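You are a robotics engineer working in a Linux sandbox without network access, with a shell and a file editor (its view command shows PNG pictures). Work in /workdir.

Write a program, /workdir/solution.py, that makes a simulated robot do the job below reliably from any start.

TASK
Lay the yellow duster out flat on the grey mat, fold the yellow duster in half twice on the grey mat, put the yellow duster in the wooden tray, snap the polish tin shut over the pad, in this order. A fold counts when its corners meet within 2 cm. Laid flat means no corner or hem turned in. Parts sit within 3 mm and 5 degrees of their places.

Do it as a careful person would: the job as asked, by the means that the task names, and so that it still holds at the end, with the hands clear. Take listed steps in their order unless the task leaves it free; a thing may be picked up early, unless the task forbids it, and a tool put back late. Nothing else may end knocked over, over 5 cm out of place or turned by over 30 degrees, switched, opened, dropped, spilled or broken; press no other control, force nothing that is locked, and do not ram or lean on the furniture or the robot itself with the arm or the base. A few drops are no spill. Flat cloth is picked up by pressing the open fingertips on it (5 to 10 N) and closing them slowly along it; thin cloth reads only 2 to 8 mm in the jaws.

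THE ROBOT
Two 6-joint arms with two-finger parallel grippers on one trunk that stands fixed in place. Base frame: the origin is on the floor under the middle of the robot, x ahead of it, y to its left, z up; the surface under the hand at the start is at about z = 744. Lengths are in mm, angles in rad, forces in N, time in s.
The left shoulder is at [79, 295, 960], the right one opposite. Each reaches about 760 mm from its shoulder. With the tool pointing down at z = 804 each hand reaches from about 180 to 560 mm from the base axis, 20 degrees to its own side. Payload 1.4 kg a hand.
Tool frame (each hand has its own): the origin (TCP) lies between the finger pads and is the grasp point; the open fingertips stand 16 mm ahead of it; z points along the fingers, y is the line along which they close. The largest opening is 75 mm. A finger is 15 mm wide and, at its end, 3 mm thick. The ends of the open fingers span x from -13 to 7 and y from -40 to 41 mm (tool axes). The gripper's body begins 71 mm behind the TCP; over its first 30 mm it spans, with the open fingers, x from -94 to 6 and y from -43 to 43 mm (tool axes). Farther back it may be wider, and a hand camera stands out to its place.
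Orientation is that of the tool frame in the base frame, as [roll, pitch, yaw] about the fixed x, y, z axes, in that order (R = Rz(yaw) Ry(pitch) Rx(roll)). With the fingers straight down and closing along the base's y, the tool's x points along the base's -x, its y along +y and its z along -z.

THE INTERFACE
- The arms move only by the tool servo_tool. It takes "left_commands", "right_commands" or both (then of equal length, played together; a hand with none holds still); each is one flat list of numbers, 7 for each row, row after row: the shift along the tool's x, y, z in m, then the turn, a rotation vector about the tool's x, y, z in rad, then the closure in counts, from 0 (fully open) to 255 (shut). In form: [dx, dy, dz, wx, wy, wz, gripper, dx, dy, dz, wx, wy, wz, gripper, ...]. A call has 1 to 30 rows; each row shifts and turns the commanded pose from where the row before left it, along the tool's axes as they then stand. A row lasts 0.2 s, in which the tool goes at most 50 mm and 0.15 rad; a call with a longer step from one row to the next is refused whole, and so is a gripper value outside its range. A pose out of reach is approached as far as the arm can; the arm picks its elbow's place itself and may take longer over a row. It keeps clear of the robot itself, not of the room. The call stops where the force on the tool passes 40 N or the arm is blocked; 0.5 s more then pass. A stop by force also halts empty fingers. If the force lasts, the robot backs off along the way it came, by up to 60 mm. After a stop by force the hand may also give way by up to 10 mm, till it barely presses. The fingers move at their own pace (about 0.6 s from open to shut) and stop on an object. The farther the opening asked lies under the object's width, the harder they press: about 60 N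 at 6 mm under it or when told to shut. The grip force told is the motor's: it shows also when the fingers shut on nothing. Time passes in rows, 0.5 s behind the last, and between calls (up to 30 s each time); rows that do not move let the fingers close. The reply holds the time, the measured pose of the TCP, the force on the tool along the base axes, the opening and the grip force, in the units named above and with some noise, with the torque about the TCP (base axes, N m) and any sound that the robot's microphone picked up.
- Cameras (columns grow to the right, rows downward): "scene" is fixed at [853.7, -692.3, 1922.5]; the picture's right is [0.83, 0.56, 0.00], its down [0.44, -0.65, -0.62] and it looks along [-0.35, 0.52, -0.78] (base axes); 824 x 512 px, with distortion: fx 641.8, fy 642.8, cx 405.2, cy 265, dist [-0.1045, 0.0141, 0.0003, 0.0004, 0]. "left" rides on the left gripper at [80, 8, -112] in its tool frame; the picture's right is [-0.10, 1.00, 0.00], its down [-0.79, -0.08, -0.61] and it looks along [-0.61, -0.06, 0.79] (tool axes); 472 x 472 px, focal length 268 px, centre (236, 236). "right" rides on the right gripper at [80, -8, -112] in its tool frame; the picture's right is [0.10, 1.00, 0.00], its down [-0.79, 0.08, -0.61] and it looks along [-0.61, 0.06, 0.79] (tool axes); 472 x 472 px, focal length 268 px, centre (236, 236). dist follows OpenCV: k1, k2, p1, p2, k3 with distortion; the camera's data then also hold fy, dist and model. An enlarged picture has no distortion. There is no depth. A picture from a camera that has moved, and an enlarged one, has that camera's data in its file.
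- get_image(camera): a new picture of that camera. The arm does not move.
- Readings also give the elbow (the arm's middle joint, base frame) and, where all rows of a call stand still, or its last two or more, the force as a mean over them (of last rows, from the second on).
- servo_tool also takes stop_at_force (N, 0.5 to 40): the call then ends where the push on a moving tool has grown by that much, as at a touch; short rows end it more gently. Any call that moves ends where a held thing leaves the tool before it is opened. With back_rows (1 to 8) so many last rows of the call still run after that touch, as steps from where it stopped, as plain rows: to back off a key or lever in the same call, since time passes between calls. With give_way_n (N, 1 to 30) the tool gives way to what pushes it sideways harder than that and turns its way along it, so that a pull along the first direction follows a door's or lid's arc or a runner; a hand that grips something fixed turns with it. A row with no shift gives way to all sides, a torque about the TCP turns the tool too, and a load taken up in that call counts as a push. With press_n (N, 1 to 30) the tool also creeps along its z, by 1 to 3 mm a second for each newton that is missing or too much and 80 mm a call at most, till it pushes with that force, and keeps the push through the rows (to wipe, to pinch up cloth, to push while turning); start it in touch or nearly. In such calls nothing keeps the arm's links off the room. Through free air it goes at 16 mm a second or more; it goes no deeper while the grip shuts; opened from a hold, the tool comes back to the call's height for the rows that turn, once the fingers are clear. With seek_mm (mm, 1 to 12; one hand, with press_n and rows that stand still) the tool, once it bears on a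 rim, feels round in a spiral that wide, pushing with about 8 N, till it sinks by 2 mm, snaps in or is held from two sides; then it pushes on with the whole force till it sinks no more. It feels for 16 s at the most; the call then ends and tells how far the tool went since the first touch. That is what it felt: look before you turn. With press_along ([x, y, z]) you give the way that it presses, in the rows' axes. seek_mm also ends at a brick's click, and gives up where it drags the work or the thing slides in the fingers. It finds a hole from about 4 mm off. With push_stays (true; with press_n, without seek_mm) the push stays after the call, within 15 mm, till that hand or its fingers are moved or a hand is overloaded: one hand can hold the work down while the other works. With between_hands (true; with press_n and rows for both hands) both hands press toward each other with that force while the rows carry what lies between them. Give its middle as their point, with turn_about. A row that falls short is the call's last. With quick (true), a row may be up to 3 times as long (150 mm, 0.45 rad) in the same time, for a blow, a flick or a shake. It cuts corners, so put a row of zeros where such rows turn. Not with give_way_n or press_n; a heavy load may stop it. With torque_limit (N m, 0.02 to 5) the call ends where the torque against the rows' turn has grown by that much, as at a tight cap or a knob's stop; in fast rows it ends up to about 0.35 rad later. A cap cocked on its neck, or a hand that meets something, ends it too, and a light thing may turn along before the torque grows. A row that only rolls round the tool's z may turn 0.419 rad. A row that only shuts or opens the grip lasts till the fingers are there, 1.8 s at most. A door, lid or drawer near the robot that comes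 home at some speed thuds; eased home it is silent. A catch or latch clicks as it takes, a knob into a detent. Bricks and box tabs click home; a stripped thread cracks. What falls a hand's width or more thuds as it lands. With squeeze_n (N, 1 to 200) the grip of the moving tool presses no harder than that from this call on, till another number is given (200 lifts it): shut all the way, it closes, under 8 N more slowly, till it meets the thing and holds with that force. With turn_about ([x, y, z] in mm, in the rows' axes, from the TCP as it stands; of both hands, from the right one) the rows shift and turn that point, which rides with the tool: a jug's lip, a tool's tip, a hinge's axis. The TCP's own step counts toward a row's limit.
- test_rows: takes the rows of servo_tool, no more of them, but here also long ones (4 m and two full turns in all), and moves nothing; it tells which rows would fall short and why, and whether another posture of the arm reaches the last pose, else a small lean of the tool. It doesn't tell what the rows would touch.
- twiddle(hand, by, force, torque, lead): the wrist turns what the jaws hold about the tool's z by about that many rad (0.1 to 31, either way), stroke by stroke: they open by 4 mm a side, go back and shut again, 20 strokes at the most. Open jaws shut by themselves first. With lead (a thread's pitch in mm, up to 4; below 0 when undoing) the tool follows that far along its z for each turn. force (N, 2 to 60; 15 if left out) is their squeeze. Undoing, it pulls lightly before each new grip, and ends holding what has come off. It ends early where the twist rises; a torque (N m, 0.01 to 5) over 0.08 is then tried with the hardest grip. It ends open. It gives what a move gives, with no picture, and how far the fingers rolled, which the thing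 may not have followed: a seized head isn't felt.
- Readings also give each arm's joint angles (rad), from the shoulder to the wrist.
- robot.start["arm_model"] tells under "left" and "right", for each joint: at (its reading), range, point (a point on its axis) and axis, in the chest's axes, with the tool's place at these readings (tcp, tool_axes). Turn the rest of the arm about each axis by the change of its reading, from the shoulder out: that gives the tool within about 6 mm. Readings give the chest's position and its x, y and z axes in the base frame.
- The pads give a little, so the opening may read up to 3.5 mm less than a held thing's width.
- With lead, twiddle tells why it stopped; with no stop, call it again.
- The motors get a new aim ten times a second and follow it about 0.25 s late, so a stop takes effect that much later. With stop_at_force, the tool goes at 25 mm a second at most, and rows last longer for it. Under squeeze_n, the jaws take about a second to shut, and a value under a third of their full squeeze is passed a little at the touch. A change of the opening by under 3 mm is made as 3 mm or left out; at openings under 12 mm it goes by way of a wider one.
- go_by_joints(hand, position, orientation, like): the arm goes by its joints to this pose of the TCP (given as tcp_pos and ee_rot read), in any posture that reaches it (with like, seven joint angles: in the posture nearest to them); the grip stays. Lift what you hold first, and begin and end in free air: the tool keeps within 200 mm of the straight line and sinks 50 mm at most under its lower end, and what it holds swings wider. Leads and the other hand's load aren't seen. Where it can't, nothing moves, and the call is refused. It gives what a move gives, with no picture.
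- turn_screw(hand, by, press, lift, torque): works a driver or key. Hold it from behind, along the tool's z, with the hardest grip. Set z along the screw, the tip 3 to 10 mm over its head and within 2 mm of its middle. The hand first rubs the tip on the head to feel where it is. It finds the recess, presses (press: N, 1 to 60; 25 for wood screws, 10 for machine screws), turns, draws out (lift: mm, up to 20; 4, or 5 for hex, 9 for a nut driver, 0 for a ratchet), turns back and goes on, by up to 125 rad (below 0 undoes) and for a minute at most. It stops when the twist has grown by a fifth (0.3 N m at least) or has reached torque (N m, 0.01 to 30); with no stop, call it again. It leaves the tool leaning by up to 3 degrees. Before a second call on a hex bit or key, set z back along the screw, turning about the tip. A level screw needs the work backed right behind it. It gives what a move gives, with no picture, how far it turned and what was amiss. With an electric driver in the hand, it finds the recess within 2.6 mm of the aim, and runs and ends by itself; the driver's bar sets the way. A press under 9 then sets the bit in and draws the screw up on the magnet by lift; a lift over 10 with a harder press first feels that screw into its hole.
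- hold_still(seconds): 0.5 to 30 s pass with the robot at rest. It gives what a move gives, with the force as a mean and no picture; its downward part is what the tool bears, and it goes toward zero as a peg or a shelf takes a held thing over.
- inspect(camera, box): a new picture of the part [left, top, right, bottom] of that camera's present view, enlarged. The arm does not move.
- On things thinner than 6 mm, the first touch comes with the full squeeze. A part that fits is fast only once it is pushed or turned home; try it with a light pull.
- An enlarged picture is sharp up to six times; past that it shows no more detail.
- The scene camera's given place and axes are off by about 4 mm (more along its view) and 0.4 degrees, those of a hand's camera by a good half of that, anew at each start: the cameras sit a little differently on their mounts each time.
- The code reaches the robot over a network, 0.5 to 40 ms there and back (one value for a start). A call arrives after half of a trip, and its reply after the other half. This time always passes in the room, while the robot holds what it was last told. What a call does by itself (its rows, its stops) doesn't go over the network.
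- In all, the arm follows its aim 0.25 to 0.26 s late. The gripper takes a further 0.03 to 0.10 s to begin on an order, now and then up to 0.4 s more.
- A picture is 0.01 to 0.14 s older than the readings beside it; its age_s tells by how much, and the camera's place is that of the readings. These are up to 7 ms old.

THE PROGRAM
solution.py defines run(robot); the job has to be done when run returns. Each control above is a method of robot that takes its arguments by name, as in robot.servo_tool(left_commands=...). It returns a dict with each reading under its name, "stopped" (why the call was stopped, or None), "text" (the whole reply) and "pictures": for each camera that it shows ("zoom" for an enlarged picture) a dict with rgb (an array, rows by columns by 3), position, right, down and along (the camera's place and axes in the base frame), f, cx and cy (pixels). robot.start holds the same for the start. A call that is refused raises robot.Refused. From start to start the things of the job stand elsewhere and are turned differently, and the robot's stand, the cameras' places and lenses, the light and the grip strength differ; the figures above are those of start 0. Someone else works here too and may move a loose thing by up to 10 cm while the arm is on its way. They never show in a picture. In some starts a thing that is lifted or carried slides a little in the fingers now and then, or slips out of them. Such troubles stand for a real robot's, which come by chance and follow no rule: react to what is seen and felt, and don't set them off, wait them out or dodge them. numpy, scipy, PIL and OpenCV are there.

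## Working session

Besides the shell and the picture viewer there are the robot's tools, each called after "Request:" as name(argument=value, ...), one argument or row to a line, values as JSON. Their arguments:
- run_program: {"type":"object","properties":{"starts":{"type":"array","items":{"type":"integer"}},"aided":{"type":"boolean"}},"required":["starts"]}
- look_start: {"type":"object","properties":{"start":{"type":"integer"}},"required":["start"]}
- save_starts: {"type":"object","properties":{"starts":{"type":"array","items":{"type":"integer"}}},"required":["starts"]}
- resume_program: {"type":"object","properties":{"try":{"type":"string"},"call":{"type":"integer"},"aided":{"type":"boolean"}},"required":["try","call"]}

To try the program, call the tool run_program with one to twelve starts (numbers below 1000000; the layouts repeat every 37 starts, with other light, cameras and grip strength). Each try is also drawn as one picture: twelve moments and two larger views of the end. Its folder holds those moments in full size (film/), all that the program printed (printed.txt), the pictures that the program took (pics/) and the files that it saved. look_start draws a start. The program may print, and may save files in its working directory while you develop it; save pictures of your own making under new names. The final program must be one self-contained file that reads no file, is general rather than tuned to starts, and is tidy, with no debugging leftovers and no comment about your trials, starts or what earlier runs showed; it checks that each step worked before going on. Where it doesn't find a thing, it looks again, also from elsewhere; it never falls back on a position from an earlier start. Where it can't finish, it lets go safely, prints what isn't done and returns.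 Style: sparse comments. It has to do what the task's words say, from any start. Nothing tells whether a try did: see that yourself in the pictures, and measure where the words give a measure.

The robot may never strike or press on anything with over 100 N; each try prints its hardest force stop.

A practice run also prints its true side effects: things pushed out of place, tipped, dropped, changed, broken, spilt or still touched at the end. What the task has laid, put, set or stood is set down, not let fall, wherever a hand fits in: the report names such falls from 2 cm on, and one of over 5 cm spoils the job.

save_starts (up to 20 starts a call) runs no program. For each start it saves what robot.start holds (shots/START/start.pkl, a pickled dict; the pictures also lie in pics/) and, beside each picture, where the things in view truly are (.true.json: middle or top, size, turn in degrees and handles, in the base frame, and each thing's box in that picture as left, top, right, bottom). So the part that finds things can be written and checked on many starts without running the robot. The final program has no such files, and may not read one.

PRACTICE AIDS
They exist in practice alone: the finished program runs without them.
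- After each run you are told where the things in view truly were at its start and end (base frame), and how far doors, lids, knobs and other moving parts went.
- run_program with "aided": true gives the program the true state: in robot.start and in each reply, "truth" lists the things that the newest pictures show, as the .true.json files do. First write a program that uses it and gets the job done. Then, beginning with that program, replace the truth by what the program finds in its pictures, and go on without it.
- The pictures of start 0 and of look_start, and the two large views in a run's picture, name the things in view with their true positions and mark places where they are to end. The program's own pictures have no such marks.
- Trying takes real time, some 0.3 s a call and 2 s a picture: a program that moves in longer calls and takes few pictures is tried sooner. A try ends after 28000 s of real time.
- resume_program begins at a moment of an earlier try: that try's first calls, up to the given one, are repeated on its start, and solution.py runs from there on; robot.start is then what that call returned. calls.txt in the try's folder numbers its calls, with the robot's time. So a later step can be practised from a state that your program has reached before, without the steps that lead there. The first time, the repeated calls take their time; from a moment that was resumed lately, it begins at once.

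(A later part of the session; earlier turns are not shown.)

Request:
run_program(
  starts=[30,32,34,36,47,66,56,38,46,43,53,41],
  aided=true,
)

```text
start 30: the program ran to its end; ended at 531 s after 438 calls; force stops 0; side effects: none; picture: runs/075_start30/film.png
truly, at the start (base frame, mm): yellow duster middle [357.0, -16.0, 766.0], its own corners [[317.0, 22.0, 746.0], [251.0, -62.0, 750.0], [372.0, -24.0, 792.0], [459.0, 50.0, 747.0]], 27% lying open; grey mat top [495.0, -175.0, 744.0], turned -90.0 degrees; wooden tray top [510.0, 220.0, 746.0], turned -90.0 degrees; polish tin middle [328.0, 199.0, 763.0], turned 12.0 degrees; round pad middle [346.0, 321.0, 748.0], turned 108.0 degrees; polish tin lid middle [359.0, 424.0, 746.0], turned -36.0 degrees; wooden tray middle [510.0, 220.0, 755.0], turned -90.0 degrees
truly, at the end (base frame, mm): yellow duster middle [511.0, 211.0, 750.0], its own corners [[589.0, 127.0, 747.0], [592.0, 129.0, 750.0], [600.0, 120.0, 749.0], [600.0, 131.0, 758.0]], 26% lying open; grey mat top [495.0, -175.0, 744.0], turned -90.0 degrees; wooden tray top [510.0, 220.0, 746.0], turned -90.0 degrees; polish tin middle [327.0, 199.0, 763.0], turned 11.0 degrees; polish tin lid middle [327.0, 199.0, 781.0], turned -35.0 degrees; wooden tray middle [510.0, 220.0, 755.0], turned -90.0 degrees; left chest side middle [495.0, -555.0, 813.0], turned -90.0 degrees; chest cover board middle [345.0, -615.0, 757.0], turned -90.0 degrees; chest partition middle [495.0, -615.0, 796.0], turned -90.0 degrees

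start 32: the program ran to its end; ended at 765 s after 606 calls; force stops 0; side effects: none; picture: runs/075_start32/film.png
truly, at the start (base frame, mm): yellow duster middle [391.0, -41.0, 769.0], its own corners [[350.0, -20.0, 745.0], [331.0, -127.0, 752.0], [398.0, -35.0, 807.0], [433.0, 75.0, 764.0]], 20% lying open; grey mat top [545.0, -225.0, 744.0], turned -90.0 degrees; wooden tray top [560.0, 170.0, 746.0], turned -90.0 degrees; polish tin middle [387.0, 166.0, 763.0], turned 92.0 degrees; round pad middle [388.0, 82.0, 748.0], turned 175.0 degrees; polish tin lid middle [483.0, 345.0, 746.0], turned -118.0 degrees; wooden tray middle [560.0, 170.0, 755.0], turned -90.0 degrees
truly, at the end (base frame, mm): yellow duster middle [503.0, -174.0, 746.0], its own corners [[321.0, -344.0, 745.0], [336.0, 12.0, 750.0], [687.0, -10.0, 754.0], [646.0, -338.0, 745.0]], 98% lying open; grey mat top [545.0, -225.0, 744.0], turned -90.0 degrees; wooden tray top [560.0, 170.0, 746.0], turned -90.0 degrees; polish tin middle [387.0, 166.0, 763.0], turned 92.0 degrees; round pad middle [388.0, 82.0, 748.0], turned 175.0 degrees; polish tin lid middle [483.0, 345.0, 746.0], turned -118.0 degrees; left chest side middle [545.0, -605.0, 813.0], turned -90.0 degrees; chest backboard middle [626.0, -665.0, 789.0], turned -90.0 degrees; board holder middle [570.0, -665.0, 751.0], turned -90.0 degrees; chest partition middle [545.0, -665.0, 796.0], turned -90.0 degrees; right chest side middle [545.0, -725.0, 813.0], turned -90.0 degrees; chest cover board middle [395.0, -665.0, 757.0], turned -90.0 degrees
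<run_path>.Watchdog

start 34: the program ran to its end; ended at 781 s after 621 calls; force stops 0; side effects: none; picture: runs/075_start34/film.png
truly, at the start (base frame, mm): yellow duster middle [487.0, 28.0, 766.0], its own corners [[463.0, 77.0, 745.0], [390.0, -7.0, 750.0], [515.0, 8.0, 780.0], [613.0, 105.0, 745.0]], 26% lying open; grey mat top [595.0, -75.0, 744.0], turned -90.0 degrees; wooden tray top [610.0, 320.0, 746.0], turned -90.0 degrees; polish tin middle [424.0, 317.0, 763.0], turned 105.0 degrees; round pad middle [417.0, 212.0, 748.0], turned 21.0 degrees; polish tin lid middle [426.0, 446.0, 746.0], turned -96.0 degrees; wooden tray middle [610.0, 320.0, 755.0], turned -90.0 degrees
truly, at the end (base frame, mm): yellow duster middle [560.0, -25.0, 747.0], its own corners [[386.0, 131.0, 745.0], [644.0, 156.0, 769.0], [623.0, -172.0, 746.0], [413.0, -213.0, 750.0]], 81% lying open; grey mat top [595.0, -75.0, 744.0], turned -90.0 degrees; wooden tray top [610.0, 320.0, 746.0], turned -90.0 degrees; polish tin middle [424.0, 317.0, 763.0], turned 105.0 degrees; round pad middle [417.0, 212.0, 748.0], turned 21.0 degrees; polish tin lid middle [426.0, 446.0, 746.0], turned -96.0 degrees
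<run_path>.Watchdog

start 36: the program ran to its end; ended at 457 s after 373 calls; force stops 0; side effects: none; picture: runs/075_start36/film.png
truly, at the start (base frame, mm): yellow duster middle [334.0, 21.0, 762.0], its own corners [[307.0, 63.0, 745.0], [236.0, -26.0, 740.0], [392.0, 20.0, 788.0], [463.0, 112.0, 747.0]], 28% lying open; grey mat top [495.0, -125.0, 744.0], turned -90.0 degrees; wooden tray top [510.0, 270.0, 746.0], turned -90.0 degrees; polish tin middle [328.0, 242.0, 763.0], turned -99.0 degrees; round pad middle [349.0, 160.0, 748.0], turned 174.0 degrees; polish tin lid middle [317.0, 387.0, 746.0], turned -53.0 degrees; wooden tray middle [510.0, 270.0, 755.0], turned -90.0 degrees
truly, at the end (base frame, mm): yellow duster middle [509.0, 265.0, 750.0], its own corners [[598.0, 189.0, 747.0], [598.0, 188.0, 748.0], [599.0, 176.0, 749.0], [600.0, 192.0, 756.0]], 26% lying open; grey mat top [495.0, -125.0, 744.0], turned -90.0 degrees; wooden tray top [510.0, 270.0, 746.0], turned -90.0 degrees; polish tin middle [327.0, 241.0, 763.0], turned -99.0 degrees; polish tin lid middle [327.0, 241.0, 781.0], turned -52.0 degrees; left chest side middle [495.0, -505.0, 813.0], turned -90.0 degrees; wooden tray middle [510.0, 270.0, 755.0], turned -90.0 degrees; chest cover board middle [345.0, -565.0, 757.0], turned -90.0 degrees; chest partition middle [495.0, -565.0, 796.0], turned -90.0 degrees; right chest side middle [495.0, -625.0, 813.0], turned -90.0 degrees; board holder middle [520.0, -565.0, 751.0], turned -90.0 degrees; chest backboard middle [576.0, -565.0, 789.0], turned -90.0 degrees

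start 47: the program ran to its end; ended at 435 s after 370 calls; force stops 0; side effects: none; picture: runs/075_start47/film.png
truly, at the start (base frame, mm): yellow duster middle [326.0, -26.0, 766.0], its own corners [[289.0, 23.0, 745.0], [215.0, -69.0, 748.0], [345.0, -32.0, 761.0], [451.0, 49.0, 750.0]], 28% lying open; grey mat top [445.0, -225.0, 744.0], turned -90.0 degrees; wooden tray top [460.0, 170.0, 746.0], turned -90.0 degrees; polish tin middle [265.0, 192.0, 763.0], turned 65.0 degrees; round pad middle [234.0, 77.0, 748.0], turned -95.0 degrees; polish tin lid middle [264.0, 343.0, 746.0], turned 173.0 degrees; wooden tray middle [460.0, 170.0, 755.0], turned -90.0 degrees
truly, at the end (base frame, mm): yellow duster middle [454.0, 175.0, 750.0], its own corners [[544.0, 96.0, 752.0], [542.0, 96.0, 747.0], [545.0, 95.0, 755.0], [546.0, 97.0, 753.0]], 26% lying open; grey mat top [445.0, -225.0, 744.0], turned -90.0 degrees; polish tin middle [262.0, 194.0, 763.0], turned 65.0 degrees; polish tin lid middle [262.0, 194.0, 781.0], turned 172.0 degrees; wooden tray middle [460.0, 170.0, 755.0], turned -90.0 degrees; left chest side middle [445.0, -605.0, 813.0], turned -90.0 degrees; chest partition middle [445.0, -665.0, 796.0], turned -90.0 degrees

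start 66: the program ran to its end; ended at 829 s after 675 calls; force stops 0; side effects: wax cloth is still touched; picture: runs/075_start66/film.png
truly, at the start (base frame, mm): yellow duster middle [370.0, 11.0, 767.0], its own corners [[338.0, 49.0, 747.0], [275.0, -32.0, 756.0], [410.0, 2.0, 800.0], [467.0, 106.0, 745.0]], 23% lying open; grey mat top [445.0, -125.0, 744.0], turned -90.0 degrees; wooden tray top [460.0, 270.0, 746.0], turned -90.0 degrees; polish tin middle [266.0, 242.0, 763.0], turned 109.0 degrees; round pad middle [274.0, 166.0, 748.0], turned 174.0 degrees; polish tin lid middle [275.0, 406.0, 746.0], turned 97.0 degrees; wooden tray middle [460.0, 270.0, 755.0], turned -90.0 degrees
truly, at the end (base frame, mm): yellow duster middle [469.0, -76.0, 747.0], its own corners [[629.0, -258.0, 745.0], [653.0, 78.0, 756.0], [377.0, 105.0, 744.0], [286.0, -220.0, 756.0]], 91% lying open; grey mat top [445.0, -125.0, 744.0], turned -90.0 degrees; wooden tray top [460.0, 270.0, 746.0], turned -90.0 degrees; polish tin middle [266.0, 242.0, 763.0], turned 109.0 degrees; round pad middle [274.0, 166.0, 748.0], turned 174.0 degrees; polish tin lid middle [275.0, 406.0, 746.0], turned 97.0 degrees; wooden tray middle [460.0, 270.0, 755.0], turned -90.0 degrees; left chest side middle [445.0, -505.0, 813.0], turned -90.0 degrees; chest cover board middle [295.0, -565.0, 757.0], turned -90.0 degrees; chest partition middle [445.0, -565.0, 796.0], turned -90.0 degrees; board holder middle [470.0, -565.0, 751.0], turned -90.0 degrees; chest backboard middle [527.0, -565.0, 789.0], turned -90.0 degrees; right chest side middle [445.0, -625.0, 813.0], turned -90.0 degrees
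<run_path>.Watchdog

start 56: the program ran to its end; ended at 850 s after 685 calls; force stops 0; side effects: wax cloth is still touched; picture: runs/075_start56/film.png
truly, at the start (base frame, mm): yellow duster middle [484.0, 108.0, 765.0], its own corners [[455.0, 147.0, 750.0], [389.0, 40.0, 748.0], [508.0, 113.0, 778.0], [587.0, 199.0, 779.0]], 25% lying open; grey mat top [595.0, -75.0, 744.0], turned -90.0 degrees; wooden tray top [610.0, 320.0, 746.0], turned -90.0 degrees; polish tin middle [400.0, 286.0, 763.0], turned -21.0 degrees; round pad middle [408.0, 207.0, 748.0], turned -90.0 degrees; polish tin lid middle [428.0, 373.0, 746.0], turned -93.0 degrees; wooden tray middle [610.0, 320.0, 755.0], turned -90.0 degrees
truly, at the end (base frame, mm): yellow duster middle [531.0, 4.0, 752.0], its own corners [[516.0, -159.0, 747.0], [527.0, 108.0, 781.0], [551.0, 109.0, 756.0], [501.0, -15.0, 745.0]], 40% lying open; grey mat top [595.0, -75.0, 744.0], turned -90.0 degrees; wooden tray top [611.0, 320.0, 746.0], turned -90.0 degrees; polish tin middle [400.0, 286.0, 763.0], turned -21.0 degrees; round pad middle [408.0, 207.0, 748.0], turned -90.0 degrees; polish tin lid middle [428.0, 373.0, 746.0], turned -93.0 degrees; wooden tray middle [611.0, 320.0, 755.0], turned -90.0 degrees; chest cover board middle [445.0, -515.0, 757.0], turned -90.0 degrees
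<run_path>.Watchdog

start 38: the program ran to its end; ended at 853 s after 718 calls; force stops 1, the hardest at 40 N; side effects: wax cloth is still touched; picture: runs/075_start38/film.png
truly, at the start (base frame, mm): yellow duster middle [459.0, -40.0, 766.0], its own corners [[419.0, -21.0, 749.0], [383.0, -115.0, 747.0], [460.0, -57.0, 791.0], [523.0, 47.0, 785.0]], 26% lying open; grey mat top [595.0, -225.0, 744.0], turned -90.0 degrees; wooden tray top [610.0, 170.0, 746.0], turned -90.0 degrees; polish tin middle [435.0, 135.0, 763.0], turned -71.0 degrees; round pad middle [362.0, 67.0, 748.0], turned -17.0 degrees; polish tin lid middle [422.0, 259.0, 746.0], turned -117.0 degrees; wooden tray middle [610.0, 170.0, 755.0], turned -90.0 degrees
truly, at the end (base frame, mm): yellow duster middle [546.0, -176.0, 747.0], its own corners [[406.0, 9.0, 744.0], [701.0, -26.0, 764.0], [721.0, -356.0, 747.0], [427.0, -329.0, 748.0]], 91% lying open; grey mat top [595.0, -225.0, 744.0], turned -90.0 degrees; wooden tray top [610.0, 170.0, 746.0], turned -90.0 degrees; round pad middle [362.0, 67.0, 748.0], turned -17.0 degrees; wooden tray middle [610.0, 170.0, 755.0], turned -90.0 degrees; left chest side middle [595.0, -605.0, 813.0], turned -90.0 degrees; chest cover board middle [445.0, -665.0, 757.0], turned -90.0 degrees; board holder middle [620.0, -665.0, 751.0], turned -90.0 degrees; chest backboard middle [676.0, -665.0, 789.0], turned -90.0 degrees
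<run_path>.Watchdog

start 46: the program ran to its end; ended at 790 s after 655 calls; force stops 0; side effects: wax cloth is still touched; picture: runs/075_start46/film.png
truly, at the start (base frame, mm): yellow duster middle [345.0, 156.0, 768.0], its own corners [[300.0, 179.0, 745.0], [281.0, 69.0, 748.0], [360.0, 161.0, 791.0], [415.0, 282.0, 756.0]], 23% lying open; grey mat top [495.0, -75.0, 744.0], turned -90.0 degrees; wooden tray top [510.0, 320.0, 746.0], turned -90.0 degrees; polish tin middle [328.0, 301.0, 763.0], turned -25.0 degrees; round pad middle [285.0, 220.0, 748.0], turned -46.0 degrees; polish tin lid middle [327.0, 412.0, 746.0], turned -157.0 degrees; wooden tray middle [510.0, 320.0, 755.0], turned -90.0 degrees
truly, at the end (base frame, mm): yellow duster middle [502.0, -26.0, 976.0], its own corners [[496.0, 152.0, 1093.0], [497.0, -196.0, 1098.0], [538.0, -194.0, 813.0], [522.0, 143.0, 813.0]], 12% lying open; grey mat top [495.0, -75.0, 744.0], turned -90.0 degrees; wooden tray top [510.0, 320.0, 746.0], turned -90.0 degrees; polish tin middle [328.0, 301.0, 763.0], turned -25.0 degrees; round pad middle [284.0, 221.0, 748.0], turned -46.0 degrees; polish tin lid middle [327.0, 412.0, 746.0], turned -157.0 degrees; wooden tray middle [510.0, 320.0, 755.0], turned -90.0 degrees; left chest side middle [495.0, -455.0, 813.0], turned -90.0 degrees
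<run_path>.Watchdog

start 43: the program ran to its end; ended at 442 s after 369 calls; force stops 0; side effects: none; picture: runs/075_start43/film.png
truly, at the start (base frame, mm): yellow duster middle [355.0, -70.0, 769.0], its own corners [[299.0, -60.0, 746.0], [288.0, -158.0, 750.0], [370.0, -104.0, 786.0], [417.0, 26.0, 745.0]], 28% lying open; grey mat top [495.0, -175.0, 744.0], turned -90.0 degrees; wooden tray top [510.0, 220.0, 746.0], turned -90.0 degrees; polish tin middle [324.0, 197.0, 763.0], turned -79.0 degrees; round pad middle [289.0, 118.0, 748.0], turned -22.0 degrees; polish tin lid middle [301.0, 309.0, 746.0], turned 44.0 degrees; wooden tray middle [510.0, 220.0, 755.0], turned -90.0 degrees
truly, at the end (base frame, mm): yellow duster middle [509.0, 217.0, 750.0], its own corners [[596.0, 133.0, 752.0], [592.0, 134.0, 747.0], [593.0, 134.0, 749.0], [598.0, 134.0, 751.0]], 26% lying open; grey mat top [495.0, -175.0, 744.0], turned -90.0 degrees; wooden tray top [510.0, 220.0, 746.0], turned -90.0 degrees; polish tin middle [325.0, 197.0, 763.0], turned -79.0 degrees; polish tin lid middle [325.0, 197.0, 781.0], turned 45.0 degrees; wooden tray middle [510.0, 220.0, 755.0], turned -90.0 degrees; left chest side middle [495.0, -555.0, 813.0], turned -90.0 degrees; chest cover board middle [345.0, -615.0, 757.0], turned -90.0 degrees; chest partition middle [495.0, -615.0, 796.0], turned -90.0 degrees

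start 53: the program ran to its end; ended at 537 s after 435 calls; force stops 0; side effects: none; picture: runs/075_start53/film.png
truly, at the start (base frame, mm): yellow duster middle [509.0, -30.0, 765.0], its own corners [[468.0, 5.0, 748.0], [428.0, -91.0, 747.0], [493.0, -88.0, 755.0], [621.0, 87.0, 748.0]], 30% lying open; grey mat top [595.0, -125.0, 744.0], turned -90.0 degrees; wooden tray top [610.0, 270.0, 746.0], turned -90.0 degrees; polish tin middle [411.0, 404.0, 763.0], turned 100.0 degrees; round pad middle [409.0, 202.0, 748.0], turned 9.0 degrees; polish tin lid middle [410.0, 313.0, 746.0], turned 39.0 degrees; wooden tray middle [610.0, 270.0, 755.0], turned -90.0 degrees
truly, at the end (base frame, mm): yellow duster middle [619.0, 269.0, 750.0], its own corners [[715.0, 195.0, 749.0], [712.0, 195.0, 747.0], [707.0, 206.0, 762.0], [695.0, 204.0, 750.0]], 25% lying open; grey mat top [595.0, -125.0, 744.0], turned -90.0 degrees; wooden tray top [612.0, 271.0, 746.0], turned -89.0 degrees; polish tin middle [411.0, 403.0, 763.0], turned 101.0 degrees; polish tin lid middle [411.0, 403.0, 782.0], turned 39.0 degrees; chest cover board middle [445.0, -565.0, 757.0], turned -90.0 degrees; left chest side middle [595.0, -505.0, 813.0], turned -90.0 degrees; wooden tray middle [612.0, 271.0, 755.0], turned -89.0 degrees; chest partition middle [595.0, -565.0, 796.0], turned -90.0 degrees

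start 41: the program ran to its end; ended at 556 s after 445 calls; force stops 0; side effects: none; picture: runs/075_start41/film.png
truly, at the start (base frame, mm): yellow duster middle [446.0, -37.0, 766.0], its own corners [[408.0, 0.0, 745.0], [347.0, -96.0, 750.0], [481.0, -39.0, 785.0], [552.0, 23.0, 745.0]], 27% lying open; grey mat top [545.0, -225.0, 744.0], turned -90.0 degrees; wooden tray top [560.0, 170.0, 746.0], turned -90.0 degrees; polish tin middle [394.0, 84.0, 763.0], turned 6.0 degrees; round pad middle [335.0, 321.0, 748.0], turned 94.0 degrees; polish tin lid middle [376.0, 245.0, 746.0], turned -91.0 degrees; wooden tray middle [560.0, 170.0, 755.0], turned -90.0 degrees
truly, at the end (base frame, mm): yellow duster middle [568.0, 164.0, 750.0], its own corners [[660.0, 92.0, 749.0], [647.0, 99.0, 751.0], [658.0, 84.0, 750.0], [659.0, 92.0, 747.0]], 26% lying open; grey mat top [545.0, -225.0, 744.0], turned -90.0 degrees; wooden tray top [560.0, 170.0, 746.0], turned -90.0 degrees; polish tin middle [393.0, 83.0, 763.0], turned 6.0 degrees; polish tin lid middle [393.0, 83.0, 781.0], turned -91.0 degrees; wooden tray middle [560.0, 170.0, 755.0], turned -90.0 degrees; left chest side middle [545.0, -605.0, 813.0], turned -90.0 degrees
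```

```bash
cd /workdir; python3 dev/sm.py 075
```

```text
== 30 p t103 OUT OUT FLAT[1,1,4,2] strip[3]/d4 peel0.00 
     r3 [3,4,2] [11,-3,0] [12,12,10] top [-2. 10.5] bared -1.5 20 PACK:20/d11 PACK:20/d12 clamp12.6:20 STOWED:16/d13 
     l0 [3,2,3] [11,-7,2] [11,4,11] top [-0.5 9.5] bared 1.0 16 TIN
== 32 FF p t172 p t239 OUT FLAT[7,7,6,14] strip[19, 20]/d9 peel0.00 
     r3 [-5,-2,5] [-7,2,7] [-22,5,19] top [14. 2.5] bared 0.0 29 !the fingers do not catch the duster UNFOLD p t131 p t113 p FT p t135 p t130 p t265 OUT !!<run_path>.Watchdog
== 34 p t141 p t218 p t271> OUT OUT FLAT[1,1,3,1] strip[18, 32]/d20 !the first fold is not neat UNFOLD t108 OUT p !the duster slipped out of the fingers p t53 p FT p !the duster slipped out of the fingers p !the duster has been moved p FT p t226 OUT !the duster is out of reach OUT !the duster is out of reach p t283 OUT !!<run_path>.Watchdog
== 36 FF p t125 p t187> OUT FLAT[2,1,1,2] strip[3, 6]/d13 peel0.00 
     r3 [1,-1,1] [0,-15,0] [5,3,8] top [-1. 12.5] bared 3.5 20 PACK:20/d12 PACK:20/d11 clamp13.0:20 STOWED:17/d9 
     l0 [0,-1,1] [1,-13,2] [2,3,9] top [ 0. 13.] bared 1.5 17 TIN
== 38 FF p t101> p t-84 p t137 p t217 OUT OUT p t252 OUT FLAT[14,1,4,1] !the duster slipped out of the fingers p t170 FT p t-193 p t-74 p t190> p t245 OUT OUT !!<run_path>.Watchdog
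== 41 FF p t66> p t138 p FT p t246 OUT FLAT[4,11,1,6] strip[6, 21]/d5 peel0.00 
     r3 [1,3,1] [-14,8,4] [-6,-7,6] top [ 8. 11.5] bared 2.25 17 PACK:17/d6 PACK:17/d6 clamp4.2:17 STOWED:19/d10 
     l0 [1,0,2] [-12,7,4] [-1,-8,3] top [2.5 4. ] bared 0.0 19 !the lid is not in the fingers TIN
== 43 p t96 FT p t217 OUT FLAT[2,2,1,1] strip[10, 12]/d3 peel0.00 
     r3 [1,3,2] [5,6,2] [4,0,4] top [ 1.5 10.4] bared 0.0 8 PACK:8/d5 PACK:8/d5 clamp3.6:8 STOWED:7/d4 
     l0 [1,0,2] [6,0,4] [4,-1,5] top [2. 2.5] bared 0.0 7 TIN
== 46 FF p t302 OUT p t186 OUT OUT p t308 OUT OUT p t249 OUT OUT p t230 OUT !the duster does not lie flat OUT OUT p t297 OUT OUT p t236 OUT !!<run_path>.Watchdog
== 47 p t149 p t220 OUT FLAT[4,1,1,1] strip[6, 7]/d3 peel0.00 
     r3 [2,1,4] [2,5,5] [2,-1,6] top [ 1. 13.] bared 0.5 7 PACK:7/d5 PACK:7/d5 clamp4.1:7 STOWED:9/d6 
     l0 [2,0,5] [4,1,6] [3,-1,8] top [1.5 2.5] bared 0.0 9 !the fingers do not get round the lid TIN
== 53 p t129 FT p t203 OUT FLAT[1,3,1,16] strip[4, 28]/d8 peel0.00 
     r3 [4,3,1] [-19,10,3] [-13,4,10] top [ 8.5 18. ] bared -0.5 24 
     r2 [4,2,1] [-18,11,3] [-8,9,17] top [-1. 18.4] bared -0.5 24 
     r1 [3,2,1] [-18,11,3] [-12,7,21] top [ 1.5 21. ] bared 1.25 25 
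     r0 [3,1,1] [-17,11,3] [-4,12,16] top [ 2. 14.5] bared 0.0 22 PACK:22/d8 PACK:22/d10 clamp3.8:22 STOWED:22/d10 
     l0 [3,0,2] [-17,9,3] [-5,11,15] top [-0.5 17.4] bared 0.5 22 !the pad is not in the fingers TIN
== 56 FF p t71> p t209 p t253 OUT OUT FLAT[5,3,1,1] strip[22, 32]/d16 !the first fold is not neat UNFOLD t192 p t266 OUT FLAT[2,4,1,11] strip[5, 14]/d5 peel0.11 
     r3 [-2,-3,6] [7,-6,11] [-179,153,15] top [-0.5 -4.5] bared 0.0 245 PACK:245/d13 !the second fold is not neat UNFOLD p t137 !!<run_path>.Watchdog
== 66 p t133 p t225 OUT FLAT[4,1,1,12] strip[7, 21]/d5 peel0.00 
     r3 [4,4,3] [0,6,13] [9,20,4] top [-2. 16.9] bared 5.0 22 
     r2 [5,5,3] [0,8,13] [8,23,8] top [-1. 13.5] bared 2.25 26 PACK:26/d7 PACK:26/d6 !the fingers do not catch the duster PACK:24/d8 clamp5.9:22 STOWED:23/d10 !the duster has come out of its folds RETRIEVE p t212 FT p t85> p t260 p t208 OUT OUT !!<run_path>.Watchdog
```

```bash
cd /workdir; wc -l src/*; ls dev | tr '\n' ' '; cat src/80_run.py
```

```text
   165 src/00_geometry.py
   198 src/10_camera.py
   196 src/20_rig.py
   208 src/30_outline.py
   121 src/40_bench.py
   287 src/50_hands.py
   603 src/60_duster.py
   233 src/70_tin.py
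    49 src/80_run.py
  2060 total
60_creaselift.txt 60_flipfold.txt 60_zlay.txt base0.py base1.py build.sh camerr.py col.py debug.py e1.py e2.py e3.py ed.py f2.sh final.py fl.py fl.sh flats.py fv.py gl.py iron.py kin0.py lay.py lib.py mont.py mt.py pf.sh pk.sh pk2.sh plan.py r.sh reg.pkl reg.py reg2.py reg3.py sc.py seq.py sm.py src_old st.py st2.py t1.py t10.py t11.py t2.py t20.py t21.py t22.py t23.py t24.py t25.py t26.py t27.py t28.py t3.py t30.py t31.py t32.py t33.py t34.py t35.py t4.py t5.py t6.py t7.py t8.py t9.py tl.sh und.py v.sh x1.py x10.py x11.py x12.py x13.py x14.py x15.py x16.py x17.py x18.py x19.py x2.py x3.py x4.py x5.py x6.py x7.py x8.py x9.py xs.sh xt.py # ---------------------------------------------------------------- the job

ROUNDS, TIMES = 16, 7


class Job:
    STEPS = ('laying the duster out', 'folding it', 'putting it in the tray', 'putting the pad in the tin',
             'snapping the tin shut')

    def __init__(self, robot):
        self.bench, self.done = Bench(robot), 0

    def get_ready(self):
        self.bench.find_mat()
        self.bench.calibrate()

    def do_duster(self):
        duster = Duster(self.bench)

        def whole():
            self.done = 0
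            outline = duster.spread(ROUNDS)
            self.done = 1
            duster.fold_twice(duster.fold_once(outline))
            self.done = 2
            duster.stow()
            self.done = 3

        tried(TIMES, whole, duster.hands.give_back)

    def do_tin(self):
        tin = Tin(self.bench)
        self.bench.park([RIGHT])
        for step in (tin.put_pad, tin.put_lid):
            tried(5, step, tin.give_back)
            self.done += 1


def run(robot):
    job = Job(robot)
    try:
        tried(2, job.get_ready, job.bench.park)
        job.do_duster()
        job.do_tin()
        print('Done.')
    except (Setback, robot.Refused) as trouble:
        print(f'Not done: {", ".join(Job.STEPS[job.done:])} ({trouble}).')
    with contextlib.suppress(Setback, robot.Refused):
        job.bench.park()
```

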